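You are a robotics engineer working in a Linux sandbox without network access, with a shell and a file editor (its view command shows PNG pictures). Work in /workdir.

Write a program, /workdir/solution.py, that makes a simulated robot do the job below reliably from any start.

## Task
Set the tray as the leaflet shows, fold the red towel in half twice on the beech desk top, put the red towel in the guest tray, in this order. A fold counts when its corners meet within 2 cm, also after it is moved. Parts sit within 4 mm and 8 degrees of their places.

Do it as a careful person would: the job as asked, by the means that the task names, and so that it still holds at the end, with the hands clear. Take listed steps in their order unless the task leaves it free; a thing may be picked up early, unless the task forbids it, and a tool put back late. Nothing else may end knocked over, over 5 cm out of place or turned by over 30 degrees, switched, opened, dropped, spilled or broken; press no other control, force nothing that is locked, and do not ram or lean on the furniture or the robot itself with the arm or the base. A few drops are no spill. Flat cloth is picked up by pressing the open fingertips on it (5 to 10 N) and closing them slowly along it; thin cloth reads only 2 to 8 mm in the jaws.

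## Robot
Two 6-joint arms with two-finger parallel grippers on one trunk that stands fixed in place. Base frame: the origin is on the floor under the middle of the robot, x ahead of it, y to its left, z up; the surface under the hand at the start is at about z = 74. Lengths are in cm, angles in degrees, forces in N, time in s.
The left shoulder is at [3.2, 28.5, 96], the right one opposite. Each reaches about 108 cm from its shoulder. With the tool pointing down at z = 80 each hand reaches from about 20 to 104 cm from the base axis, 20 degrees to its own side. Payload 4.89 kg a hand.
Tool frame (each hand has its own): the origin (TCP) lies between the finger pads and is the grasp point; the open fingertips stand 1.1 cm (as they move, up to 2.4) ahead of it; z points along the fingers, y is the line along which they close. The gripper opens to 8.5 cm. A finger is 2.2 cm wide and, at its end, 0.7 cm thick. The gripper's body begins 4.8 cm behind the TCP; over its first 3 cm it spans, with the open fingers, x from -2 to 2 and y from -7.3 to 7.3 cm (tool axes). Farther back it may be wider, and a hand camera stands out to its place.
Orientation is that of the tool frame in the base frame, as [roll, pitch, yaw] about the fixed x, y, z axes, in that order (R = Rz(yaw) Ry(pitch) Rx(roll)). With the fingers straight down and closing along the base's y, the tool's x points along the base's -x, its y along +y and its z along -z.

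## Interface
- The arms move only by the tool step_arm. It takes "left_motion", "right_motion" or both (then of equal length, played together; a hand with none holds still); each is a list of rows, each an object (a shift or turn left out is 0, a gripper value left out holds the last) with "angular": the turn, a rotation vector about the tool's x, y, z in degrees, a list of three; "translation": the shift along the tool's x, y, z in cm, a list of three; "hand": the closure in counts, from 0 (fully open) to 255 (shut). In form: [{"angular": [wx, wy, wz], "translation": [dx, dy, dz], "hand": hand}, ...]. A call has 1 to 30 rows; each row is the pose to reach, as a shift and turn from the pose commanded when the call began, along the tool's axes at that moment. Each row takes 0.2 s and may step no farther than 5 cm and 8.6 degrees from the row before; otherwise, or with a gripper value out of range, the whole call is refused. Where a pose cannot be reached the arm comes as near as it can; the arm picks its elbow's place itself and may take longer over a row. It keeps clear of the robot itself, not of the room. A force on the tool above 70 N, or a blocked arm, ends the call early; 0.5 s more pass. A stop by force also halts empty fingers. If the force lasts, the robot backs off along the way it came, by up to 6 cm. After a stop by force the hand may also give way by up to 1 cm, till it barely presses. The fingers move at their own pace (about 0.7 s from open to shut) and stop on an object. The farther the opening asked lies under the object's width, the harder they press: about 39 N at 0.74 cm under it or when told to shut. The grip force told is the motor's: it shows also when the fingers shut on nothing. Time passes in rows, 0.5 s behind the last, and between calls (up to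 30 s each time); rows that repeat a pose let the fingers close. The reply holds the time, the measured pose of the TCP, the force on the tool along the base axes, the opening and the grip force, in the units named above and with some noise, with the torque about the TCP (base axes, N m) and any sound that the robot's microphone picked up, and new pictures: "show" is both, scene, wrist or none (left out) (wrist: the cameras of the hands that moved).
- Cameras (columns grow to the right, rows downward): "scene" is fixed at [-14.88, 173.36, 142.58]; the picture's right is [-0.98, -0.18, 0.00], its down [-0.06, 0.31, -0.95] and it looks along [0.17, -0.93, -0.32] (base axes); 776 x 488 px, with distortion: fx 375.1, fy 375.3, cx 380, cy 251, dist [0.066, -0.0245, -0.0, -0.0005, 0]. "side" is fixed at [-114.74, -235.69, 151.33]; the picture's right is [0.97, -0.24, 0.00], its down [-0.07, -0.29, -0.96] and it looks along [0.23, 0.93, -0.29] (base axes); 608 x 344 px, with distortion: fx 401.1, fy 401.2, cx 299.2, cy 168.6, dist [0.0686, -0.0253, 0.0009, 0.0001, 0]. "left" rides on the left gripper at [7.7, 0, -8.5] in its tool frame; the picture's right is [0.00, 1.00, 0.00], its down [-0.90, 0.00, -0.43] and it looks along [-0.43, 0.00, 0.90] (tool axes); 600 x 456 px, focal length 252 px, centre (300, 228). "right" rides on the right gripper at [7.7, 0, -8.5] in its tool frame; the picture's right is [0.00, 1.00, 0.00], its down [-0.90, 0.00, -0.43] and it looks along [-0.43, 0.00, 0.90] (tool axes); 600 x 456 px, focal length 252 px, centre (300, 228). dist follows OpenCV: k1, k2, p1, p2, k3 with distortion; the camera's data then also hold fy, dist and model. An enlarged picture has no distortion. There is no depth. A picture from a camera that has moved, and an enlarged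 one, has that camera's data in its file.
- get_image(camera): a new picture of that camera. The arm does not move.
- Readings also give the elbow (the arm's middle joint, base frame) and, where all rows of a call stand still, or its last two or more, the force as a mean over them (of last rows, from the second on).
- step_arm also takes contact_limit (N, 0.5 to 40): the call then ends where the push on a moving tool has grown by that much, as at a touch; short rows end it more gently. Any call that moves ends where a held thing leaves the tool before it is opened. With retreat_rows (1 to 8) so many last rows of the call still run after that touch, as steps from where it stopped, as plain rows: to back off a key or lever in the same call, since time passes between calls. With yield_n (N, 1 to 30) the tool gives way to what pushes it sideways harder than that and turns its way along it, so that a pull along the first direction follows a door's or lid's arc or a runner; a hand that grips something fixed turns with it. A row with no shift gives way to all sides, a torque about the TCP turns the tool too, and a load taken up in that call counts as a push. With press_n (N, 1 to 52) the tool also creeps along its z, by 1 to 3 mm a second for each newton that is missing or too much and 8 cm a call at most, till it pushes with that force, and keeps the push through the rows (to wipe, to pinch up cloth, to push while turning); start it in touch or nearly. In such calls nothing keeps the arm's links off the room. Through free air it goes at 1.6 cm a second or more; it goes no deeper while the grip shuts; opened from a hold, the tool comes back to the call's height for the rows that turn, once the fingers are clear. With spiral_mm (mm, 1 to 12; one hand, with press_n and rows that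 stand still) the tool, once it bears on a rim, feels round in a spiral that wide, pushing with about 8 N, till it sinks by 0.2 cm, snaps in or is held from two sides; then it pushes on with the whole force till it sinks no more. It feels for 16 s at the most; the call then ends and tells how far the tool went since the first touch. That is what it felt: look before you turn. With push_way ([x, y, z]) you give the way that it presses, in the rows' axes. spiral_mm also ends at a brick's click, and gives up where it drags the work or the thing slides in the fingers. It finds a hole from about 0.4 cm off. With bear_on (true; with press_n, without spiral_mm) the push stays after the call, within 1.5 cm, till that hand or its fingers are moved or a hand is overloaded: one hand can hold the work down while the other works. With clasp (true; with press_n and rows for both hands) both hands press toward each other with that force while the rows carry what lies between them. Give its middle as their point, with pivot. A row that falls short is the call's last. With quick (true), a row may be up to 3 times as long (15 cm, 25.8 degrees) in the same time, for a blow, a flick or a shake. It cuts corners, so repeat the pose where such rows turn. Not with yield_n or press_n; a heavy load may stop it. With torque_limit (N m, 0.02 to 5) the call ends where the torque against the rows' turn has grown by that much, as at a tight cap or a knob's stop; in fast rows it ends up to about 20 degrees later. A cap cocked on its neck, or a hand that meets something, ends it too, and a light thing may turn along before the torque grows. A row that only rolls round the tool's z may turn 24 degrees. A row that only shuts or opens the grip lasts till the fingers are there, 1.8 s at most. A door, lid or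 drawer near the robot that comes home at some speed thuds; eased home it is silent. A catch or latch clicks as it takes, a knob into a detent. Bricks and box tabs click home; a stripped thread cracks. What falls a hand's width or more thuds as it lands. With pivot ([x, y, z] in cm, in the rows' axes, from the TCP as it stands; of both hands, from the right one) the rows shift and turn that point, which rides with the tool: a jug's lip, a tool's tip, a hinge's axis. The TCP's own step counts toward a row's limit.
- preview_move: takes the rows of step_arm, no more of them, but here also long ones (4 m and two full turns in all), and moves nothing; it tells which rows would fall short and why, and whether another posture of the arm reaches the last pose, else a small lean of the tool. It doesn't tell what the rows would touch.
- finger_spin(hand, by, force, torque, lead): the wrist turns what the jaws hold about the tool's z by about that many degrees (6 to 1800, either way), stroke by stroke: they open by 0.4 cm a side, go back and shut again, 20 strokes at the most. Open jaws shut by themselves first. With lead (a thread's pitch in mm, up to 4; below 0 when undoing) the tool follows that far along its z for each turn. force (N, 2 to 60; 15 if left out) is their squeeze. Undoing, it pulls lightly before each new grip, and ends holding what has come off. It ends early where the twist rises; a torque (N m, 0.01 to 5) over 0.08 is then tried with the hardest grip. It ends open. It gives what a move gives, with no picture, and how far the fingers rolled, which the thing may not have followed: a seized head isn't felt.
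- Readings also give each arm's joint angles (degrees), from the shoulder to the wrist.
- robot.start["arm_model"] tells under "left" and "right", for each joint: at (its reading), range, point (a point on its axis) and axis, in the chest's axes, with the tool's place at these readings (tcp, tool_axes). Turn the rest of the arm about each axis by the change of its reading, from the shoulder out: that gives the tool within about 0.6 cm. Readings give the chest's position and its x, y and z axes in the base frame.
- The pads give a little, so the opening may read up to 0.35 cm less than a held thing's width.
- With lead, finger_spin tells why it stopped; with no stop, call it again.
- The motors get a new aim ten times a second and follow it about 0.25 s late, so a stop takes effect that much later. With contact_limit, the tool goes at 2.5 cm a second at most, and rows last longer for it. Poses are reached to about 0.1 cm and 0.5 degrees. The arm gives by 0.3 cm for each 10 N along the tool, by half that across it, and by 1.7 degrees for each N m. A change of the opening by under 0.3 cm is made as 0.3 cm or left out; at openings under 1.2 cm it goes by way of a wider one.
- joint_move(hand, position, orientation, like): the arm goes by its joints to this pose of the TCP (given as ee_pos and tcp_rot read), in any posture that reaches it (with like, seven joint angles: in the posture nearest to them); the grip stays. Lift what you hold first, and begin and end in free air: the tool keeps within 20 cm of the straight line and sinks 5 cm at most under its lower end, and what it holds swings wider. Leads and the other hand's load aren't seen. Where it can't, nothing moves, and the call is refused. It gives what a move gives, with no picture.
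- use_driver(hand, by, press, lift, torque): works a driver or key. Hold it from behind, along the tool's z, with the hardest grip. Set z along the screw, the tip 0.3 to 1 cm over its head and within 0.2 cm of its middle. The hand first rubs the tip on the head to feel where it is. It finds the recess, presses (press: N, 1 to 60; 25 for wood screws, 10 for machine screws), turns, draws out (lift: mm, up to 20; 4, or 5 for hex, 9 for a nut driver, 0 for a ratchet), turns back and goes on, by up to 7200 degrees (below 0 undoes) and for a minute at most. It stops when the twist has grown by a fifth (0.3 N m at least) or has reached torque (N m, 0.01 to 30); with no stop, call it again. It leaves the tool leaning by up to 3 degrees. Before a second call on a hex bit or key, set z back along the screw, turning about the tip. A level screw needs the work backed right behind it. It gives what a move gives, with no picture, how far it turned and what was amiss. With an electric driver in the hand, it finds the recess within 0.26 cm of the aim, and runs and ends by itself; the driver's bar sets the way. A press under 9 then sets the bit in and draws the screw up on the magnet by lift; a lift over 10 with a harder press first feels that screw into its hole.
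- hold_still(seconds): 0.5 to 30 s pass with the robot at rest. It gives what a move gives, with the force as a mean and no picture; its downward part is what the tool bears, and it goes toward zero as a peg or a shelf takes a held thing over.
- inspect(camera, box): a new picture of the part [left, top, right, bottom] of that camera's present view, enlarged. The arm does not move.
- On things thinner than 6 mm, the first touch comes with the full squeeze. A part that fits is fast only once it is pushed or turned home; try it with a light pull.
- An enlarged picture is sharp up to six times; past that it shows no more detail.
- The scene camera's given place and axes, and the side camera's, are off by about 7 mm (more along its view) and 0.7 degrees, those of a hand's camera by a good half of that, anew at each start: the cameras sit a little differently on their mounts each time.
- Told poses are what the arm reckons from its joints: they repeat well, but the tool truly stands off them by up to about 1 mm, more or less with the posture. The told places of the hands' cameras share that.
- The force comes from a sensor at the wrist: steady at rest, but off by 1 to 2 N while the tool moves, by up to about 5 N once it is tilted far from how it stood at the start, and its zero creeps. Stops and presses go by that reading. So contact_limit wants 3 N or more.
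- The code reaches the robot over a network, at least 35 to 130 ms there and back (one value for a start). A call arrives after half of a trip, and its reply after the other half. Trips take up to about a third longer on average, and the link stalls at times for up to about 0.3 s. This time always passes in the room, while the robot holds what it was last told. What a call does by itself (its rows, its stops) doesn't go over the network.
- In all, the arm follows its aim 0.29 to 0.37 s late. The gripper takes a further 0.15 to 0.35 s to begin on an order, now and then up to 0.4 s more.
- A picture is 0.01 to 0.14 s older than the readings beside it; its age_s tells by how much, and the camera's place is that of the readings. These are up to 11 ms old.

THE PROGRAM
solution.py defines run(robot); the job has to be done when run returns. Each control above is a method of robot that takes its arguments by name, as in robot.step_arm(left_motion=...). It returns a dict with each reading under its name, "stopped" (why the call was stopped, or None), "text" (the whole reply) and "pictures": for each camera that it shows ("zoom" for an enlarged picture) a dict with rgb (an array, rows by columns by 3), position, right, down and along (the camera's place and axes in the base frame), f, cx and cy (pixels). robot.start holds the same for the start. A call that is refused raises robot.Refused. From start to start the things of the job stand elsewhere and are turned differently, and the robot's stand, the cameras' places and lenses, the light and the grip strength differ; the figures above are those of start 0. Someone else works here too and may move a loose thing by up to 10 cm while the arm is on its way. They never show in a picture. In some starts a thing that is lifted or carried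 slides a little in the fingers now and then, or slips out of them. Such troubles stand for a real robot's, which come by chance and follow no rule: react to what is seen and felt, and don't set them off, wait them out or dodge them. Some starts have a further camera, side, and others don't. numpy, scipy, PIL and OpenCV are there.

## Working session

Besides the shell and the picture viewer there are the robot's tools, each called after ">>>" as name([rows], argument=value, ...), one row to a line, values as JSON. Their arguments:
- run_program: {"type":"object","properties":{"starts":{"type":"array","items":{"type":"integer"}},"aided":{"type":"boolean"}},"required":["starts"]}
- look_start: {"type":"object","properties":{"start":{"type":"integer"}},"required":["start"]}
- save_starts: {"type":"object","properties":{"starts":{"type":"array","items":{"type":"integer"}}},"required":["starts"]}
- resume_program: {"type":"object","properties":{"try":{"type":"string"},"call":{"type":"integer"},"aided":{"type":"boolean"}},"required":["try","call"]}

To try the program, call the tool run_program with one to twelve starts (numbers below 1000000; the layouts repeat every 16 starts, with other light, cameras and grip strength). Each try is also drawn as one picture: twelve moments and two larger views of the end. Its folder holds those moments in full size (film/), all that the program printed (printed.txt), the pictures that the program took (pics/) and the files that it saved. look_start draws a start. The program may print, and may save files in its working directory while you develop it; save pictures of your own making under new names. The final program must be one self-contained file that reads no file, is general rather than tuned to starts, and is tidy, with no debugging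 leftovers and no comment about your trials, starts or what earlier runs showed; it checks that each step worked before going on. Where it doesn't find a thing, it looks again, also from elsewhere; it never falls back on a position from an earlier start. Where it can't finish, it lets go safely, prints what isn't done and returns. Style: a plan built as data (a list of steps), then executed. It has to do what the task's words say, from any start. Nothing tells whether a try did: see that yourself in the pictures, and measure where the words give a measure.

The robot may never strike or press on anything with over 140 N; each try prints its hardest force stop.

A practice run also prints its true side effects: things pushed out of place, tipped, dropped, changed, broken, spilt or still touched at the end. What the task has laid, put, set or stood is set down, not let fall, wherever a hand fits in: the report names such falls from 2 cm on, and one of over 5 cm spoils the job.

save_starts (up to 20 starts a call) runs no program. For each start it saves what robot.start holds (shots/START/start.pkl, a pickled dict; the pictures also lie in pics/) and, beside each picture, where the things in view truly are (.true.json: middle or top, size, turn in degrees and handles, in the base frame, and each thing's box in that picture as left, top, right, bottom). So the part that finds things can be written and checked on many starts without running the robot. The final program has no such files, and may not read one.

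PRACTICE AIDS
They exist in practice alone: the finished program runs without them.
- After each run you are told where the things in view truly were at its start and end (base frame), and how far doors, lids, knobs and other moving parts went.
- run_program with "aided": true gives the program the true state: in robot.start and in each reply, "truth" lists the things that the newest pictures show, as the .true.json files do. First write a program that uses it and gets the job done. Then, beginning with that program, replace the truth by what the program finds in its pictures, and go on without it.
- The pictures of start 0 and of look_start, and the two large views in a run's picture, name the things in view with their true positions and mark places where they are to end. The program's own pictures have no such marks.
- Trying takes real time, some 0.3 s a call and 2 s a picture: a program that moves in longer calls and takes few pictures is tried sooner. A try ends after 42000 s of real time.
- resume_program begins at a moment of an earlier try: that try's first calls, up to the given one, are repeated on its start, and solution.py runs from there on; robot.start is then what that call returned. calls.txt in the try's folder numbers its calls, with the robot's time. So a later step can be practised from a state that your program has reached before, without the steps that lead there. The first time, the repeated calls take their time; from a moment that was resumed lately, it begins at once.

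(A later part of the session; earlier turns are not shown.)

```bash
cd /workdir && cat src/g_towel.py
```

```text
# ---------------------------------------------------------------- handling the towel

PINCH_FORCE = 7.0
UPRIGHT = np.zeros(2)
ROLL = {"left": -90.0, "right": 90.0}
SPLAYED = {hand: heading(18.0 * SIDE[hand]) for hand in HANDS}  # the ways in which both hands can point level
OVERHANG = 2.6  # how far the spread towel's near edge is pushed out over the desk's edge
INSET = 1.6  # how far inside a corner the jaws take that edge
LEAST_READING = {1: 0.06, 2: 0.18, 4: 0.35}  # of the jaws' opening, shut on so many layers


def other_hand(hand):
    return HANDS[1 - HANDS.index(hand)]


def work_centre(bench):
    """The middle of the free desk top beside the tray."""
    return np.array([bench.front + 17.0, max(bench.places[BIG_RING][1] + 41.0, 6.0)])


def fingertips(bench, hand):
    pose = bench.arms.pose(hand)
    return (pose[:3] + tip_length(0.0) * axes_of(pose)[:, 2])[:2]


def hand_at(bench, hand, xy, height, yaw):
    return bench.arms.reaching(hand, xy, bench.desk + height, yaw)


def hands_at(bench, grips, height, opening=0.0):
    """Poses for grips {hand: (place, yaw, lean)}.  A hand that stands close behind the other leans back from it."""
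    poses, far = {}, None
    for hand in sorted(grips, key=lambda hand: -grips[hand][0][0]):
        xy, yaw, lean = grips[hand]
        if far:
            way = grips[far][0] - xy
            needed = poses[far][4:] @ unit(way) + 15.0 - 1.5 * (np.linalg.norm(way) - 15.0)
            lean = lean + max(needed, 0.0) * ramp(unit(way)[0], 0.0, 0.5) * unit(way)
        poses[hand], far = bench.arms.reaching(hand, xy, bench.desk + height, yaw, opening, lean), hand
    return poses


def along_path(stations):
    return {hand: [poses[hand] for poses in stations] for hand in stations[0]}


def see_towel(bench, hand, xy, height=0.3):
    """Look down on the towel with one hand, the other out of the way; if need be from other places."""
    for hand, place in ((hand, xy), ("left", (75.0, 32.0)), ("right", (75.0, -32.0)), ("left", (64.0, 0.0))):
        for _ in range(2):
            above, other = bench.within_reach(hand, pose_at(place, bench.desk + 38.0)), other_hand(hand)
            bench.go_both({hand: [bench.raised(hand, 14.0), above], other: [bench.raised(other, 14.0), bench.parked(other)]},
                          opening=OPEN, show="wrist")
            bench.cloth = Cloth(bench, bench.shown(hand), height)
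            snapshot(bench, hand, bench.cloth)
            if bench.cloth.is_whole():
                return bench.cloth
            if bench.cloth.share < 0.02:
                break
            place = bench.cloth.points.mean(axis=0)
    raise Trouble("the towel is not to be seen")


def holds_cloth(bench, hand, layers=1):
    return LEAST_READING[layers] < bench.arms.opening(hand) < 1.8


def check_pinch(bench, hands):
    for hand in hands:
        if not holds_cloth(bench, hand):
            raise Trouble(f"the towel is not in the {hand} hand")


def bear(bench, hands):
    """Press the fingertips down till they bear on the cloth."""
    for _ in range(4):
        bench.arms.rest(hands, 4, press_n=PINCH_FORCE)
        if min(bench.arms.force(hand)[2] for hand in hands) > 0.6 * PINCH_FORCE:
            return
    raise Trouble("the fingers do not bear on the towel")


def touch(bench, grips, opening):
    """Press the open fingertips on the cloth, if it still lies as last seen.  Grips are {hand: (place, yaw, lean)}."""
    bench.go_both(along_path([hands_at(bench, grips, height, opening) for height in (12.0, 0.9)]), opening=opening, show="wrist")
    for hand, (xy, _, _) in grips.items():
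        close = Cloth(bench, bench.shown(hand))
        changed = (close.mask != bench.cloth.mask)[close.seen & bench.cloth.seen & within(xy, 10.0)]
        note('   touch', hand, np.round(xy, 1), 'changed %.2f' % np.mean(changed))
        if changed.sum() > 0.35 * len(changed):
            raise Trouble("the towel has been moved")
    bear(bench, list(grips))


def pinch(bench, grips, opening):
    """Gather the cloth between the fingertips into a ridge, and raise it a little."""
    arms, hands = bench.arms, list(grips)
    touch(bench, grips, opening)
    if arms.grip(hands, *np.linspace(opening, 1.3, int(opening))[1:], 0.0, press_n=PINCH_FORCE):
        arms.grip(hands, 1.3, 0.0, press_n=PINCH_FORCE)
    carry(bench, {hand: [shifted(arms.pose(hand), z=3.0)] for hand in hands}, step=2.0)
    note('   pinched', [bench.arms.opening(hand) for hand in hands])


def corner_grip(corner, depth, yaw_near=0.0):
    """The grip across a corner, with the yaw nearest to the one given."""
    return corner.tip + depth * corner.inward, yaw_near + wrap(bearing(corner.inward) - yaw_near, 180.0), UPRIGHT


def carry(bench, paths, step=2.5, **options):
    bench.go_both(paths, step=step, **options)
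    check_pinch(bench, paths)


def lift(bench, hands, height=9.0):
    """Raise the open hands.  The robot may stop once for each, where the cloth comes off its fingertips."""
    paths = {hand: [bench.within_reach(hand, shifted(bench.arms.pose(hand), z=height))] for hand in hands}
    if all(bench.arms.move(paths, step=3.0) for _ in hands):
        bench.go_both(paths, step=3.0)


def let_go(bench, hands, opening=4.5):
    bench.arms.grip(hands, opening / 2, opening)
    lift(bench, hands)


def lay_on_desk(bench, hand):
    """Bring the towel that hangs from this hand over the free desk top, and lay it down there."""
    arms, centre = bench.arms, work_centre(bench)
    yaw = np.clip(arms.pose(hand)[3], -90.0, 90.0)
    way = ((centre, 40.0), (centre + 10.0 * SIDE[hand] * LEFT, 2.5))
    arms.move({hand: [bench.raised(hand, 30.0)] + [hand_at(bench, hand, xy, height, yaw) for xy, height in way]}, step=3.0)
    let_go(bench, [hand])


def level(bench, xy, height, way, lean=75.0, roll=90.0):
    """A pose with the fingers pointing nearly level along this way, one above the other."""
    return tip_pose(xy, bench.desk + height, 0.0, bearing(way) + roll, lean * way)


def opened(pose, opening):
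    """The pose at which the lower fingertip stands where it does with the jaws shut at the pose given."""
    _, jaws, along = axes_of(pose).T
    shift = (tip_length(0.0) - tip_length(opening)) * along + np.sign(jaws[2]) * jaws * opening / 2
    return shifted(pose, shift[:2], shift[2])


def pitched(bench, hand, xy, height, way, pitch, toward):
    """The pose of a hand that pointed level along a way, once the direction "toward" has dipped by this angle."""
    axes = swing(-pitch * toward) @ axes_of(level(bench, xy, 0.0, way, 90.0, ROLL[hand]))
    return pose_of(np.append(xy, bench.desk + height) - tip_length(0.0) * axes[:, 2], axes, ROLL[hand])


def clamp(bench, places, layers):
    """Take the layers that jut out over the desk's edge flat between the jaws.  Places are {hand: (place, way)}.  Returns where.

    The lower finger rises along the arc that lifts their drooping edge, and only then slides in under them.
    """
    arms = bench.arms

    def before_edge(xy, way, distance):
        return xy + way * (bench.front - distance - FINGER_WIDTH / 2 * abs(way[1]) - xy[0]) / way[0]

    def poses(distance, height, opening, lean=73.0):
        return {hand: opened(level(bench, before_edge(xy, way, distance), height, way, lean, ROLL[hand]), opening)
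                for hand, (xy, way) in places.items()}

    wide, out = 6.2, (0.95 if layers == 4 else 1.25)
    slot = 1.6 if layers == 1 else 5.5  # a single layer would rear up before a finger that is pushed under it
    bench.go_both(along_path([poses(7.0, 15.0, wide, 50.0), poses(4.2, -2.9, wide)]), opening=wide)
    bench.go_both(along_path([poses(0.45, -2.9, wide)]), step=2.0)
    bench.go_both(along_path([poses(*place, wide) for place in ((0.5, -1.5), (0.8 * out, -0.8), (out, 0.1))]), step=0.45)
    arms.grip_moving(poses(out, 0.0, slot), wide, slot)
    bench.go_both(along_path([poses(0.5, 0.0, slot)]), step=0.45)
    arms.grip_moving(poses(0.5, -0.1, 1.3), slot, 1.3)
    arms.grip(list(places), 1.3, 0.0)
    note('   clamped', [arms.opening(hand) for hand in places])
    if max(np.linalg.norm(arms.force(hand)) for hand in places) > 12.0:
        raise Trouble("the jaws have caught the desk")
    if not all(holds_cloth(bench, hand, layers) for hand in places):
        raise Trouble("the jaws did not close on all layers of the towel")
    return {hand: before_edge(*place, 0.5) for hand, place in places.items()}


def unclamp(bench, hands):
    """Open the jaws upward and draw the lower fingers level out from under the cloth."""
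    poses = {hand: opened(bench.arms.pose(hand), 3.5) for hand in hands}
    bench.arms.grip_moving(poses, 0.9, 3.5)
    back = {hand: -unit(axes_of(pose)[:2, 2]) for hand, pose in poses.items()}
    way = ((2.8, 0.0), (4.5, 2.5), (6.0, 11.0))
    bench.go_both({hand: [shifted(poses[hand], out * back[hand], z) for out, z in way] for hand in hands}, step=1.5)


class Line:
    """The towel hanging between both hands, as from a clothes line."""

    def __init__(self, bench, leans=None):
        left, right = (fingertips(bench, hand) for hand in HANDS)
        self.bench, self.leans = bench, leans or dict.fromkeys(HANDS, UPRIGHT)
        self.middle, self.width, self.angle = (left + right) / 2, gap(left, right), 90.0 + wrap(bearing(left - right) - 90.0)
        self.twists = {hand: bench.arms.pose(hand)[3] - self.angle for hand in HANDS}
        self.height = 3.0

    def _poses(self, middle, height, angle):
        half = heading(angle) * self.width / 2
        return hands_at(self.bench, {hand: (middle + SIDE[hand] * half, angle + self.twists[hand], self.leans[hand]) for hand in HANDS}, height)

    def go(self, *way, angle=90.0):
        """Carry it through these places (its middle, its height), turned so that it runs at this angle toward the left hand."""
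        states = [np.array([*self.middle, self.height, self.angle])]
        for middle, height in way:
            count = int(abs(angle - states[-1][3]) / 15.0) + 1
            states += list(np.linspace(states[-1], [*middle, height, angle], count + 1)[1:])
        carry(self.bench, along_path([self._poses(state[:2], *state[2:]) for state in states[1:]]))
        (self.middle, self.height), self.angle = way[-1], angle

    def stretch(self, most):
        """Draw the hands apart till the cloth pulls, and keep a width that just holds it straight."""
        arms, more = self.bench.arms, heading(self.angle) * (most - self.width) / 2
        arms.move({hand: [shifted(arms.pose(hand), SIDE[hand] * more)] for hand in HANDS}, step=0.5, contact_limit=3.0)
        check_pinch(self.bench, HANDS)
        self.width = gap(*(fingertips(self.bench, hand) for hand in HANDS)) - 0.7
        note('   stretched to %.1f' % (self.width + 0.7))


# ---------------------------------------------------------------- spreading the towel

FLAT = np.array([TOWEL_SHORT, TOWEL_LONG])
CORNER_DEPTH = 2.6


def pick_corner(bench, hand):
    """The most pointed corner that has room for the hand and lies within its reach."""
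    cloth = bench.cloth
    free = bare_wood([cloth.view], bench.desk) | ~cloth.seen | ndimage.binary_dilation(cloth.mask, disc(1.5))
    things = GRID[~ndimage.binary_closing(free, disc(1.0), border_value=1) & (GRID[..., 0] > bench.front + 3.0)]
    middle = cloth.points.mean(axis=0)

    def cost(corner):
        xy, yaw, _ = corner_grip(corner, 3.0)
        room = np.linalg.norm(things - xy, axis=1).min(initial=10.0)
        reach = min(bench.arms.spare_reach(hand, tip_pose(xy, bench.desk, 0.0, yaw)), xy[0] - bench.front - 1.0)
        evenness = cloth.weave(xy, 5.0)[1]
        tried = bench.pinched is not None and gap(corner.tip, bench.pinched) < 8.0
        return corner.angle + 120.0 * tried - 3.0 * gap(corner.tip, middle) - 80.0 * evenness - 12.0 * room - 15.0 * min(reach, 2.0)

    farthest = cloth.points[np.argmax(np.linalg.norm(cloth.points - middle, axis=1))]
    return min(cloth.corners() or [cloth.corner_at(farthest)], key=cost)


def shake_out(bench):
    """Lift the towel by the uppermost layer in its middle, so that its folds fall open, and lay it on the free desk top."""
    depth = ndimage.distance_transform_edt(bench.cloth.mask & (GRID[..., 0] > bench.front)) * CELL
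    depth -= 0.1 * np.linalg.norm(GRID - bench.cloth.points.mean(axis=0), axis=-1)
    xy = GRID[np.unravel_index(np.argmax(depth), depth.shape)]
    hand = "right" if xy[1] < work_centre(bench)[1] - 14.0 else "left"
    bench.go(other_hand(hand), bench.parked(other_hand(hand)))
    pinch(bench, {hand: (xy, 0.0, UPRIGHT)}, 5.0)
    bench.folded = False
    lay_on_desk(bench, hand)


def trail(bench):
    """Lift the towel by a corner with the left hand and draw it out lengthwise on the desk."""
    (x, y), corner = work_centre(bench), pick_corner(bench, "left")
    grip = corner_grip(corner, 2.8)
    pinch(bench, {"left": grip}, 4.8)
    yaw = -90.0 if heading(grip[1]) @ corner.inward > 0 else 90.0
    way = (((x - 2.0, y + 6.0), 45.0), ((x - 2.0, y - 24.0), 45.0), ((x - 1.0, y - 14.0), 39.0), ((x, y + 26.0), 2.5))
    carry(bench, {"left": [hand_at(bench, "left", bench.cloth.points.mean(axis=0), 26.0, grip[1])]
                  + [hand_at(bench, "left", place, height, yaw) for place, height in way]}, step=3.3)


def lay_diagonal(bench):
    """Take the far end of the trailed towel too, unless it is still bunched up, and lay it down creased along its diagonal."""
    x, y = work_centre(bench)
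    cloth = bench.cloth = Cloth(bench, bench.view_from("right", (x, y - 8.0), 36.0))
    snapshot(bench, "right", cloth)
    lengths = np.linalg.norm(cloth.points - fingertips(bench, "left"), axis=1)
    if lengths.max(initial=0.0) > 24.0:
        pinch(bench, {"right": corner_grip(cloth.corner_at(cloth.points[np.argmax(lengths)], 6.0), 3.0, 90.0)}, 6.0)
        line = Line(bench)
        line.width, line.twists = line.width - 1.0, {"left": bench.arms.pose("left")[3] - 90.0, "right": 0.0}
        line.go(((x, y), 12.0), ((x - 4.0, y), 27.0))
        line.stretch(44.0)
        comb(line, 5.0, 27.0, 1.2)
    bench.pinched = fingertips(bench, "left")
    let_go(bench, HANDS)


def comb(line, lower, reach, height):
    """Lay the hanging towel down away from the robot.  Its tail is drawn over the desk's edge, which leaves it flat."""
    (_, y), front = work_centre(line.bench), line.bench.front
    line.go(((front - 5.0, y), 28.0))
    line.go(((front - 3.0, y), 22.5 - lower), ((front + 12.0, y), 10.0 - lower / 2), ((front + reach, y), height))


def lay_flat(bench, corners):
    """Lift a long edge by its left and right corner till the towel hangs open, and lay it down with that edge leading."""
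    (left, right), (x, y) = corners, work_centre(bench)
    normal = across(left.tip - right.tip)
    outward = np.sign(normal[0] * (normal @ (left.tip - bench.cloth.points.mean(axis=0))))
    yaws = {hand: 45.0 * SIDE[hand] * outward for hand in HANDS}
    pinch(bench, {hand: corner_grip(corner, CORNER_DEPTH, 0.8 * yaws[hand]) for hand, corner in zip(HANDS, corners)}, 2 * CORNER_DEPTH)
< truncated lines 307-356 >
... UPRIGHT) for hand in HANDS}, 4.0)
    bench.go_both({hand: [pose_at(ends[hand] + inset[hand], bench.arms.pose(hand)[2])] for hand in HANDS}, step=1.0, press_n=6.0)
    lift(bench, HANDS)
    return ends


def raise_edge(bench, grips, *further):
    """Lift the near edge by the clamped corners, the jaws following the cloth's slope."""
    way = ((1.5, 5.0, 25.0), (6.0, 15.0, 50.0), *further)
    carry(bench, {hand: [pitched(bench, hand, grips[hand] + out * AHEAD, height, SPLAYED[hand], pitch, AHEAD) for out, height, pitch in way]
                  for hand in HANDS})


def turn_over(bench):
    """Take the near corners flat in the jaws, which leaves no crease in them, and lay the towel down by them."""
    arms, corners = bench.arms, jut_edge(bench)
    grips = clamp(bench, {hand: (corners[hand] - INSET * SIDE[hand] * LEFT, SPLAYED[hand]) for hand in HANDS}, 1)
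    raise_edge(bench, grips, (8.0, 28.0, 100.0))
    line = Line(bench, {hand: arms.pose(hand)[4:] for hand in HANDS})
    line.height, line.width = 28.0, line.width - 0.5
    line.stretch(line.width + 5.0)
    comb(line, 0.0, 26.8, 2.0)
    arms.grip_moving({hand: shifted(arms.pose(hand), 1.25 * AHEAD, 0.2) for hand in HANDS}, 0.9, 2.5)
    bench.go_both({hand: [bench.within_reach(hand, shifted(arms.pose(hand), 2.2 * AHEAD, z)) for z in (0.0, 8.0)] for hand in HANDS}, step=1.5)
    see_towel(bench, "left", work_centre(bench), 0.2)


def sweep(bench, corner):
    """Skim outward over a corner with one finger, as with a spatula, which turns back a flap that lies on it."""
    hand = "left" if corner.tip[1] > bench.cloth.box.centre[1] else "right"
    roll, other = wrap(bearing(-corner.inward) + 90.0, 180.0) - bearing(-corner.inward), other_hand(hand)
    for lean in np.arange(42.0, 0.0, -4.0):
        above, *way = (opened(level(bench, corner.tip + depth * corner.inward, height, -corner.inward, lean, roll), 4.0)
                       for depth, height in ((7.5, 9.0), (7.0, 0.85), (0.0, 0.85), (-0.5, 3.0)))
        if bench.arms.spare_reach(hand, above) > 1.5:
            break
    bench.go_both({hand: [bench.raised(hand, 14.0), above], other: [bench.raised(other, 14.0), bench.parked(other)]}, opening=4.0)
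    bench.arms.move({hand: way}, step=1.2)
    lift(bench, [hand])


def flaps(bench, which=CORNERS):
    """The corners that are turned in.  Small flaps that outlast several turns of the towel are left."""
    corners, slack = [bench.cloth.box_corner(signs) for signs in which], 0.7 if bench.turns < 3 else 1.3
    note('      corners', [round(bench.cloth.beyond(corner), 2) for corner in corners])
    return [corner for corner in corners if bench.cloth.beyond(corner) < -slack]


def open_flaps(bench, which=CORNERS):
    corners = flaps(bench, which)
    for corner in corners:
        sweep(bench, corner)
    if corners:
        see_towel(bench, "left", bench.cloth.box.centre, 0.2)


def lies_flat(bench):
    note('   flat? share %.2f' % bench.cloth.share, bench.cloth.box.size.round(1))
    return lies_open(bench) and np.abs(bench.cloth.box.size - FLAT).max() < 1.5 and not flaps(bench)


def curls_up(bench):
    """Whether the far corners stand up.  Seen from low down, they then reach out farther than seen from above."""
    above = bench.cloth
    bench.go("left", pose_at(above.box.centre - 2.5 * AHEAD, bench.desk + 15.0, 0.0, 35.0 * AHEAD), show="wrist")
    low = Cloth(bench, bench.shown("left"), 0.2)
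    low.box = above.box
    rises = [low.beyond(low.box_corner(signs)) - above.beyond(above.box_corner(signs)) for signs in CORNERS[2:]]
    note('   curls', [round(low.beyond(low.box_corner(signs)), 2) for signs in CORNERS[2:]])
    return np.linalg.norm(np.maximum(rises, 0.0)) > 0.85


def smooth_towel(bench):
    """Turn the towel over, and brush its corners open, till none is turned in or stands up any more."""
    open_flaps(bench, CORNERS[:2])
    for _ in range(4):
        turn_over(bench)
        bench.turns += 1
        if lies_open(bench):
            open_flaps(bench)
        if not lies_open(bench) or lies_flat(bench) and not curls_up(bench):
            return


# ---------------------------------------------------------------- folding the towel

HALVED = np.array([13.4, TOWEL_LONG])
QUARTERED = np.array([13.6, 19.6])
COMPARTMENT = np.array([24.4, 19.8])
JUT = 2.35  # how far the folded towel's open edge is to jut out over the desk's edge


def jutting_corner(bench, cloth, hand, flipped=False):
    """Where the uppermost corner on this hand's side would lie if it did not droop.  The stripes behind it tell."""
    stripe, ahead = -bench.stripe if flipped else bench.stripe, GRID[..., 0] - bench.front
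    edge = SIDE[hand] * cloth.span(SIDE[hand] * LEFT, AHEAD, bench.front, bench.front + 3.0)[1]
    region = (np.abs(GRID[..., 1] - edge) < 4.5) & (ahead > 0.0) & (ahead < 8.5)
    middle = cloth.stripe_near(bench.front - JUT - 0.9 + TOWEL_SHORT / 2 + stripe, AHEAD, region) - stripe
    return np.array([middle - TOWEL_SHORT / 2, edge])


def fold_once(bench):
    """Take the near corners in the jaws, let the far edge swing under and out over the desk's edge, and lay them on its corners."""
    middle = bench.cloth.box.centre @ bench.cloth.box.axes[0]
    bench.stripe = bench.cloth.stripe_near(middle, bench.cloth.box.axes[0], bench.cloth.mask) - middle
    jut_edge(bench)
    cloth = see_towel(bench, "left", work_centre(bench) - 6.0 * AHEAD, 0.2)
    corners = {hand: jutting_corner(bench, cloth, hand) for hand in HANDS}
    note('   corners', [corners[hand].round(2) for hand in HANDS], 'stripe %.2f' % bench.stripe)
    grips = clamp(bench, {hand: (corners[hand] - 1.9 * SIDE[hand] * LEFT, SPLAYED[hand]) for hand in HANDS}, 1)
    half = gap(*corners.values()) / 2
    ends = {hand: np.array([bench.front - JUT, max(work_centre(bench)[1], 10.5) + SIDE[hand] * half]) for hand in HANDS}

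    def station(out, height, pitch, slope):
        """The corners so far out from where they are to lie and so high, the cloth leaving them at this slope under the way ahead."""
        poses = {}
        for hand, far in zip(HANDS, np.broadcast_to(out, 2)):
            depth, aside = grips[hand] - corners[hand]
            xy = ends[hand] + (far + depth * heading(slope)[0], aside)
            poses[hand] = pitched(bench, hand, xy, height - depth * heading(slope)[1], SPLAYED[hand], pitch, AHEAD)
        return poses

    def go(*stations, **options):
        carry(bench, along_path([station(*state) for state in stations]), **options)

    raise_edge(bench, grips)
    drawn, missing = np.full(2, TOWEL_SHORT), np.ones(2)
    for _ in range(6):
        if missing.max() > 0.6:
            drawn = np.full(2, drawn.min() - missing.max())
            go((8.0, 30.5, 80.0, 90.0), (-2.5, 30.5, 80.0, 90.0))
            go((0.0, 24.5, 80.0, 90.0), (16.0, 11.5, 80.0, 143.0), (drawn, 1.5, 90.0, 180.0))
        else:
            drawn = drawn - np.minimum(missing, 0.0)
            go((22.5, 7.5, 88.0, 135.0), (drawn, 1.5, 90.0, 180.0))
        go((22.5, 7.5, 88.0, 135.0), (13.5, 11.0, 80.0, 90.0), show="wrist")
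        tails = {hand: jutting_corner(bench, Cloth(bench, bench.shown(hand), 0.2), hand, flipped=True) for hand in HANDS}
        missing = np.array([tails[hand][0] - ends[hand][0] for hand in HANDS])
        note('   tails', drawn.round(1), [(tails[hand] - ends[hand]).round(2) for hand in HANDS])
        if np.abs(missing).max() <= 0.6:
            break
    else:
        raise Trouble("the lower corners do not come to lie at the desk's edge")
    aside = np.mean([tails[hand][1] - ends[hand][1] for hand in HANDS])
    ends = {hand: np.array([tails[hand][0], ends[hand][1] + aside]) for hand in HANDS}
    bench.folded = True
    go((12.0, 13.0, 78.0, 85.0), (5.0, 8.3, 60.0, 45.0), (1.5, 2.6, 45.0, 0.0), (0.0, 1.1, 45.0, 0.0), step=1.5)
    unclamp(bench, HANDS)
    see_towel(bench, "left", (ends["left"] + ends["right"]) / 2 + 8.0 * AHEAD, 0.4)


def lies_folded(cloth, size, slack, evenness):
    """Whether an even layer lies uppermost, and the outline is this large along each of its edges."""
    sizes = np.array([[np.ptp(cloth.beside(axis, side)) for axis in (0, 1)] for side in (1.0, -1.0)])
    note('   folded? share %.3f' % cloth.share, cloth.box.centre.round(1), cloth.box.size.round(1), round(cloth.box.skew, 1), sizes.T.ravel().round(1), 'even %.2f' % cloth.weave(cloth.box.centre, 25.0)[1])
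    return np.abs(sizes - size).max() < slack and cloth.weave(cloth.box.centre, 25.0)[1] > evenness


def is_halved(bench):
    """Whether the crease runs along the towel's middle, and the open edge juts out far enough for the jaws."""
    cloth = bench.cloth
    if not lies_folded(cloth, HALVED, 1.6, 0.52):
        return False
    for hand in HANDS:
        x, y = jutting_corner(bench, cloth, hand)
        crease = cloth.span(AHEAD, SIDE[hand] * LEFT, SIDE[hand] * y - 4.5, SIDE[hand] * y - 1.0)[1]
        note('   half', hand, 'top %.2f jut %.2f' % (crease - x, bench.front - x))
        if abs(crease - x - HALVED[0]) > 0.9 or bench.front - x < 1.2:
            return False
    return True


def scoop(bench, edge):
    """Gather the halved towel's left edge in the left hand.  Its outer finger runs on the desk, so that it takes both layers."""
    arms = bench.arms
    for lean, layers in ((3.0, 4), (4.5, 4), (6.0, 2)):
        touch(bench, {"left": (edge - 1.3 * LEFT, 0.0, -lean * LEFT)}, 4.0)
        arms.grip_moving({"left": shifted(arms.pose("left"), -1.35 * LEFT)}, 4.0, 1.3, press_n=PINCH_FORCE)
        arms.grip(["left"], 1.3, 0.0, press_n=PINCH_FORCE)
        note('   scooped', arms.opening("left"))
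        if holds_cloth(bench, "left", layers):
            return
        arms.grip_moving({"left": shifted(arms.pose("left"), 1.35 * LEFT)}, 0.9, 4.0, press_n=PINCH_FORCE)
        lift(bench, ["left"], 4.0)
    raise Trouble("the left hand does not get both layers")


def fold_twice(bench):
    """Turn the left half over onto the right: its corners in the right hand's jaws, the end of its crease in the left hand's."""
    arms, cloth = bench.arms, bench.cloth
    left, right = (jutting_corner(bench, cloth, hand) for hand in HANDS)
    note('   corners', [left.round(2), right.round(2)])
    far_left, far_right = (np.array([cloth.beside(0, SIDE[hand], 2.0, 6.0)[1] - 1.4, cloth.beside(1, 1.0, 1.5, 4.5)[int(hand == "left")]]) @ cloth.box.axes
                           for hand in HANDS)
    start = clamp(bench, {"right": (left - INSET * LEFT, AHEAD)}, 2)["right"]
    end = right + (start - left) * (1.0, -1.0) + (0.6, 0.25)
    scoop(bench, far_left)
    far_start, far_end = fingertips(bench, "left"), far_right + (0.35, 4.0)

    def arc(share):
        over, up, low = (1 - np.cos(np.pi * share)) / 2, np.sin(np.pi * share), 0.3 + 1.1 * share
        return {"right": level(bench, start + over * (end - start), low + 12.5 * up, AHEAD, 75.0 - 20.0 * share, 90.0 - 180.0 * share),
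                "left": arms.reaching("left", far_start + over * (far_end - far_start), bench.desk + low + 10.5 * up, 0.0, lean=-8.0 * share * AHEAD)}

    for shares in np.split(np.linspace(0.125, 1.0, 8), 2):
        way = [arc(share) for share in shares]
        stopped = arms.move(along_path(way), step=2.5)
        check_pinch(bench, ["right"])
        if stopped:  # the end of the crease has slipped out; the corners still go to their place
            bench.go_both(along_path([poses for poses in way[:-1] if poses["right"][1] < arms.pose("right")[1]] + way[-1:]), step=2.5)
    arms.grip_moving({"left": shifted(arms.pose("left"), -1.5 * LEFT, 0.3)}, 0.9, 3.0)
    bench.go("left", *(bench.within_reach("left", shifted(arms.pose("left"), -1.5 * LEFT, z)) for z in (2.5, 6.0)), step=1.5)
    unclamp(bench, ["right"])
    see_towel(bench, "right", right + (7.0, 8.0), 0.8)


def is_quartered(bench):
    return lies_folded(bench.cloth, QUARTERED - (0.0, 0.4), 2.0, 0.47)


# ---------------------------------------------------------------- laying the towel in the tray

SLANT = 20.0  # how far the jaws point to the left as they take the stacked corners


def compartment(bench, view, guess):
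    """The middle of the tray's dark towel compartment in a view, and how well its outline fits there."""
    grid = plane(WORK_X, WORK_Y, bench.desk + 1.8)
    dark = np.where(view.sees(grid), 1.0 - sample(view.colour("wood"), view.project(grid)), 0.5).astype(np.float32)
    x, y = np.meshgrid(np.arange(-60, 61) * CELL, np.arange(-60, 61) * CELL, indexing="ij")
    outside = np.maximum(-x - 12.85, np.abs(y) - 10.5)
    kernel = np.where((np.abs(outside) < 1.3) & (x < 10.0), -np.sign(outside), 0.0)
    score = cv2.filter2D(dark, -1, (kernel / np.sum(kernel > 0)).astype(np.float32)) * within(guess, 12.0)
    return GRID[np.unravel_index(np.argmax(score), score.shape)], score.max()


def see_tray(bench):
    """The middle of the towel compartment, as the last view of the towel shows it, or else a view from above it."""
    guess = bench.rings() - 18.1 * AHEAD
    centre, score = compartment(bench, bench.cloth.view, guess)
    note('   tray', centre, 'guess', guess.round(1), 'score %.2f' % score)
    if score < 0.5:
        centre, score = compartment(bench, bench.view_from("right", guess, 38.0), guess)
    if score < 0.5:
        raise Trouble("the tray is not to be seen")
    for shape in RINGS + PARTS:
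        bench.places[shape] = bench.places[shape] + np.append(centre - guess, 0.0)
    return centre


def stow_towel(bench):
    """Take all four corners in the jaws, so that they stay together, and lay the towel down lengthwise in the tray."""
    box, tray = bench.cloth.box, see_tray(bench)
    stack = np.array([bench.front - 0.9, bench.cloth.near_corners()[1][1] + 1.8])
    start = clamp(bench, {"right": (stack, heading(box.skew + SLANT))}, 4)["right"]
    lever = box.axes @ (box.corner((1.0, -1.0), QUARTERED * (0.5, 0.5)) - start)
    end = tray + across(lever) + (0.4, -1.2)
    hang = unit(lever) @ (lever + QUARTERED / 2) + 0.5

    def pose(xy, out, height, pitch, turn):
        toward = heading(bearing(lever) + turn)
        return bench.within_reach("right", pitched(bench, "right", xy + out * toward, height, heading(SLANT + turn), pitch, toward))

    rise = ((1.5, 5.0, 25.0), (6.0, 13.0, 45.0), (9.0, hang + 3.0, 70.0))
    descent = ((hang - 1.0, hang + 0.5, 70.0), (hang - 7.5, hang - 5.0, 64.0), (8.0, 10.5, 56.0), (3.0, 5.0, 50.0), (0.0, 2.1, 50.0))
    carry(bench, {"right": [pose(start, *state, box.skew) for state in rise] + [pose(end, hang - 1.0, hang + 3.5, 70.0, -87.0)]})
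    carry(bench, {"right": [pose(end, *state, -87.0) for state in descent]}, step=2.0)
    unclamp(bench, ["right"])
    see_towel(bench, "right", tray, 1.3)


def is_stowed(bench):
    reach = np.abs(bench.cloth.points - see_tray(bench)).max(axis=0)
    note('   stowed?', reach)
    return lies_folded(bench.cloth, QUARTERED[::-1] + (-0.3, 0.9), 2.2, 0.42) and np.all(reach < COMPARTMENT / 2 + 0.8)
```

```bash
cd /workdir && sed -n 300,360p src/g_towel.py; cat src/d_bench.py src/h_plan.py
```

```text
def lay_flat(bench, corners):
    """Lift a long edge by its left and right corner till the towel hangs open, and lay it down with that edge leading."""
    (left, right), (x, y) = corners, work_centre(bench)
    normal = across(left.tip - right.tip)
    outward = np.sign(normal[0] * (normal @ (left.tip - bench.cloth.points.mean(axis=0))))
    yaws = {hand: 45.0 * SIDE[hand] * outward for hand in HANDS}
    pinch(bench, {hand: corner_grip(corner, CORNER_DEPTH, 0.8 * yaws[hand]) for hand, corner in zip(HANDS, corners)}, 2 * CORNER_DEPTH)
    line = Line(bench)
    line.width, line.twists = min(line.width, 31.0), {hand: yaws[hand] - 90.0 for hand in HANDS}
    line.go(((x, y), 14.0), ((x - 8.0 * outward, y), 28.0))
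    line.stretch(38.0)
    comb(line, 0.0, 27.0, 1.0)
    let_go(bench, HANDS, 2 * CORNER_DEPTH)


def lies_open(bench):
    """Whether the towel lies spread out with a straight long edge toward the robot."""
    cloth = bench.cloth
    if cloth.share < 0.62:
        return False
    left, right = cloth.near_corners()
    middle, along = (left + right) / 2, unit(left - right)
    bow = cloth.span(-across(along), along, middle @ along - 6.0, middle @ along + 6.0)[0] + middle @ across(along)
    ahead, aside = middle - (bench.front, work_centre(bench)[1])
    note('   open? share %.2f' % cloth.share, left.round(1), right.round(1), 'length %.1f bow %.1f' % (gap(left, right), bow), round(cloth.box.skew, 1))
    return (abs(gap(left, right) - TOWEL_LONG) < 2.5 and abs(bow) < 3.0 and abs(bearing(along) - 90.0) < 15.0
            and abs(cloth.box.skew) < 15.0 and -3.0 < ahead < 14.0 and abs(aside) < 12.0)


def spread_towel(bench):
    """Open the towel out, each time from the edge that lies best.  A towel that was folded amiss is shaken out first."""
    see_towel(bench, "left", work_centre(bench) + (0.0 if bench.cloth else 18.0) * LEFT)
    lays, bench.folded = 0, bench.folded and bench.cloth.share < 0.62
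    for _ in range(8):
        if bench.folded or bench.cloth.box.centre[1] < work_centre(bench)[1] - 18.0:
            shake_out(bench)
            lays = 0
        elif lies_open(bench):
            return
        elif lays < 2 and bench.cloth.free_edge():
            lay_flat(bench, bench.cloth.free_edge())
            lays += 1
        else:
            trail(bench)
            lay_diagonal(bench)
            lays = 0
        see_towel(bench, "left", work_centre(bench), 0.2)


def jut_edge(bench):
    """Press on the towel behind its near corners and push these out over the desk's edge.  Returns where they are then."""
    corners = dict(zip(HANDS, bench.cloth.near_corners()))
    edge = corners["left"] - corners["right"]
    yaw, half = bearing(edge) - 90.0, np.linalg.norm(edge) / 2 + 0.1
    ends = {hand: np.array([bench.front - OVERHANG, work_centre(bench)[1] + SIDE[hand] * half]) for hand in HANDS}
    inset = {hand: np.array([4.7, -3.4 * SIDE[hand]]) for hand in HANDS}
    touch(bench, {hand: (turned(corners[hand] + inset[hand], corners[hand], yaw), yaw, UPRIGHT) for hand in HANDS}, 4.0)
    bench.go_both({hand: [pose_at(ends[hand] + inset[hand], bench.arms.pose(hand)[2])] for hand in HANDS}, step=1.0, press_n=6.0)
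    lift(bench, HANDS)
    return ends



# ---------------------------------------------------------------- the work place

class Bench:
    """The robot at the desk, with all that it has found out about the place."""

    def __init__(self, robot):
        self.robot = robot
        self.arms = Arms(robot)
        self.cameras = {hand: Camera() for hand in HANDS}
        self.desk = DESK_GUESS
        self.places = {}
        self.seated = []
        self.wood = None
        self.front = None
        self.cloth = None
        self.pinched = None  # where the corner lies by which the towel was last drawn out
        self.stripe = 0.0  # how far beyond the towel's middle a stripe runs
        self.turns = 0  # how often the spread towel has been turned over
        self.folded = False  # whether a fold has been laid in it

    def shown(self, hand):
        """The picture that came with the last move."""
        return View(self.arms.reply["pictures"][hand], self.cameras[hand], self.arms.opening(hand))

    def go(self, hand, *poses, **options):
        if self.arms.move({hand: list(poses)}, **options):
            raise Trouble(f"the {hand} hand was stopped: {self.arms.halt}")

    def go_both(self, paths, **options):
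        if self.arms.move(paths, **options):
            raise Trouble(f"the hands were stopped: {self.arms.halt}")

    def raised(self, hand, height):
        pose = self.arms.pose(hand)
        pose[2] = max(pose[2], self.desk + height)
        return self.within_reach(hand, pose)

    def within_reach(self, hand, pose, spare=1.5):
        """The pose, drawn in toward the shoulder as far as the arm needs."""
        inward = unit(self.arms.links[hand]["shoulder"][:2] - pose[:2])
        while self.arms.spare_reach(hand, pose) < spare:
            pose = shifted(pose, 0.5 * inward)
        return pose

    def view_from(self, hand, xy, height, yaw=0.0):
        pose = self.within_reach(hand, pose_at(xy, self.desk + height, yaw))
        self.go(hand, self.raised(hand, min(height, 16.0)), pose, opening=OPEN, show="wrist")
        return self.shown(hand)

    def overview(self):
        """Both hands look down on the whole desk."""
        paths = {hand: [self.raised(hand, 16.0), pose_at((77.0, 23.0 * SIDE[hand]), self.desk + 42.0)] for hand in HANDS}
        self.go_both(paths, opening=OPEN, show="wrist")
        views = [self.shown(hand) for hand in HANDS]
        for view in views:
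            view.learn_tint(self.desk)
        self.wood = bare_wood(views, self.desk)
        return views

    def parked(self, hand):
        return pose_at((62.0, 42.0 * SIDE[hand]), self.desk + 28.0)

    def rings(self):
        """The point between the tray's two rings."""
        return np.mean([self.places[ring][:2] for ring in RINGS], axis=0)

    def bare_spot(self, near, but=None):
        """A place near this one with bare desk top all round it, and no part (but one) between it and the front edge."""
        room = np.minimum(ndimage.distance_transform_edt(np.pad(self.wood, 1))[1:-1, 1:-1] * CELL, 8.0)
        for shape, place in self.places.items():
            if shape is not but:
                room = np.minimum(room, np.linalg.norm(np.minimum(GRID - place[:2], (0.0, np.inf)), axis=-1) - 3.0)
        room -= 0.15 * np.linalg.norm(GRID - near, axis=-1)
        return GRID[np.unravel_index(np.argmax(room), room.shape)]


def bare_wood(views, desk):
    """The cells of the work area where some view shows bare desk top."""
    grid = plane(WORK_X, WORK_Y, desk)
    wood = np.zeros(grid.shape[:2], bool)
    for view in views:
        wood |= view.sees(grid) & (sample(view.colour("wood"), view.project(grid)) > 0.5)
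    return ndimage.binary_opening(wood, iterations=3)


def front_edge(views, desk):
    """The x at which the desk top begins."""
    wood = bare_wood(views, desk)[:, np.abs(WORK_Y) < 20.0]
    return float(np.median(WORK_X[np.argmax(wood, axis=0)])) + 2 * CELL


def find_things(views, desk):
    found = {}
    for shapes, foot in (((CUP, LID), desk), ((STRAINER, POT), desk), (RINGS, desk + TRAY_FLOOR)):
        found.update(spot_all(shapes, views, foot, taken=[place for place, _ in found.values()]))
    return {shape: place for shape, (place, score) in found.items() if score > 0.3}


def feel_desk(bench):
    """Touch a bare spot of the desk with the open fingertips."""
    arms, xy = bench.arms, bench.bare_spot((70.0, -12.0))
    bench.go("right", *(tip_pose(xy, bench.desk + height, OPEN) for height in (10.0, 2.0)))
    if arms.move({"right": [tip_pose(xy, bench.desk - 2.0, OPEN)]}, step=0.25, contact_limit=4.0):
        arms.rest(["right"])
        give = 0.03 * max(arms.reply["right_force"][2], 0.0)
        bench.desk = arms.measured("right")[2] - tip_length(OPEN) + 0.3 * give
    bench.go("right", bench.raised("right", 14.0))


def survey(bench):
    """Find the parts and the rings from several sides, and calibrate the hand cameras on them."""
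    views = bench.overview()
    for xy in ((70.0, -38.0), (80.0, -8.0), (62.0, -20.0), None):
        bench.places = find_things(views, bench.desk)
        missing = [shape.name for shape in PARTS + RINGS if shape not in bench.places]
        if not missing:
            break
        if xy is None:
            raise Trouble("not found: " + ", ".join(missing))
        views.append(bench.view_from("right", xy, 34.0))
    feel_desk(bench)
    parts, rings = (np.mean([bench.places[shape][:2] for shape in group], axis=0) for group in (PARTS, RINGS))
    views += [bench.view_from("right", parts, height, yaw) for height, yaw in ((19.0, 70.0), (21.0, -70.0))]
    ring_view = bench.view_from("right", rings + (-4.0, 2.0), 16.0, -10.0)
    bench.go("right", bench.parked("right"))
    views += [bench.view_from("left", parts + (-3.0, 7.0), height, yaw) for height, yaw in ((19.0, -90.0), (21.0, 40.0))]
    bench.go("left", bench.parked("left"))
    bench.places.update(find_things(views, bench.desk))
    for ring, (place, score) in spot_all(RINGS, [ring_view], bench.desk + TRAY_FLOOR).items():
        if score > 0.3:
            bench.places[ring] = place
    calibrate(views + [ring_view], bench.places)
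    bench.front = front_edge(views[:2], bench.desk)


# ---------------------------------------------------------------- the plan

@dataclass(frozen=True)
class Step:
    """One step of the job.  A step on the towel has a test that tells from the last look at it whether its result holds."""

    name: str
    action: Callable
    holds: Optional[Callable] = None


LEAFLET = (Seat(CUP, BIG_RING, 0.0), Seat(STRAINER, CUP, 3.2), Seat(LID, STRAINER, 4.3), Seat(POT, SMALL_RING, 0.0, -45.0))

PLAN = [
    Step("find the tea things", survey),
    *(Step(f"set the {seat.part.name} in the {seat.base.name}", partial(set_part, seat=seat)) for seat in LEAFLET),
    Step("spread the towel out", spread_towel, lies_open),
    Step("smooth its corners", smooth_towel, lies_flat),
    Step("fold it in half", fold_once, is_halved),
    Step("fold it in half again", fold_twice, is_quartered),
    Step("lay it in the tray", stow_towel, is_stowed),
]
SETBACKS = 8


def free_hands(bench):
    """Set down what the hands hold, and take them clear."""
    arms = bench.arms
    if arms.holds_part("right"):
        let_down(bench)
    aloft = [hand for hand in HANDS if holds_cloth(bench, hand) and arms.pose(hand)[2] > bench.desk + 7.0][:1]
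    for hand in reversed(HANDS):
        if hand not in aloft:
            arms.grip([hand], max(arms.opening(hand), 5.0))
            along = axes_of(arms.pose(hand))[:, 2]
            back = bench.within_reach(hand, shifted(arms.pose(hand), -5.0 * along[:2], -5.0 * along[2]))
            high = bench.within_reach(hand, shifted(back, z=max(bench.desk + 18.0 - back[2], 0.0)))
            arms.move({hand: [back, high, bench.parked(hand)]}, step=3.5)
    for hand in aloft:
        lay_on_desk(bench, hand)


def step_to_repeat(bench, index, afresh):
    """After a setback: the last step up to this one that can start from the towel as it now lies, or else its first."""
    if PLAN[index - 1].holds and PLAN[index].holds:
        see_towel(bench, "right", bench.cloth.box.centre, 0.5)
        while PLAN[index - 1].holds and (afresh or not PLAN[index - 1].holds(bench)):
            index -= 1
    return index


def run(robot):
    bench, index, setbacks, shaken = Bench(robot), 0, [], False
    mishaps = (Trouble, robot.Refused, ValueError, IndexError)  # the last two: a picture shows nothing to measure
    while index < len(PLAN) and len(setbacks) <= SETBACKS:
        try:
            if shaken:
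                free_hands(bench)
                index, shaken = step_to_repeat(bench, index, setbacks.count(index) % 2 == 0), False
            step = PLAN[index]
            note('STEP', step.name)
            step.action(bench)
            if step.holds and not step.holds(bench):
                raise Trouble("the towel does not lie as it should")
            dump(bench)
            index += 1
        except mishaps as trouble:
            print(f"setback in '{PLAN[index].name}': {trouble}")
            note('SETBACK', trouble)
            setbacks, shaken = setbacks + [index], True
    if index < len(PLAN):
        print("not done:", "; ".join(step.name for step in PLAN[index:]))
        with suppress(*mishaps):
            free_hands(bench)
```

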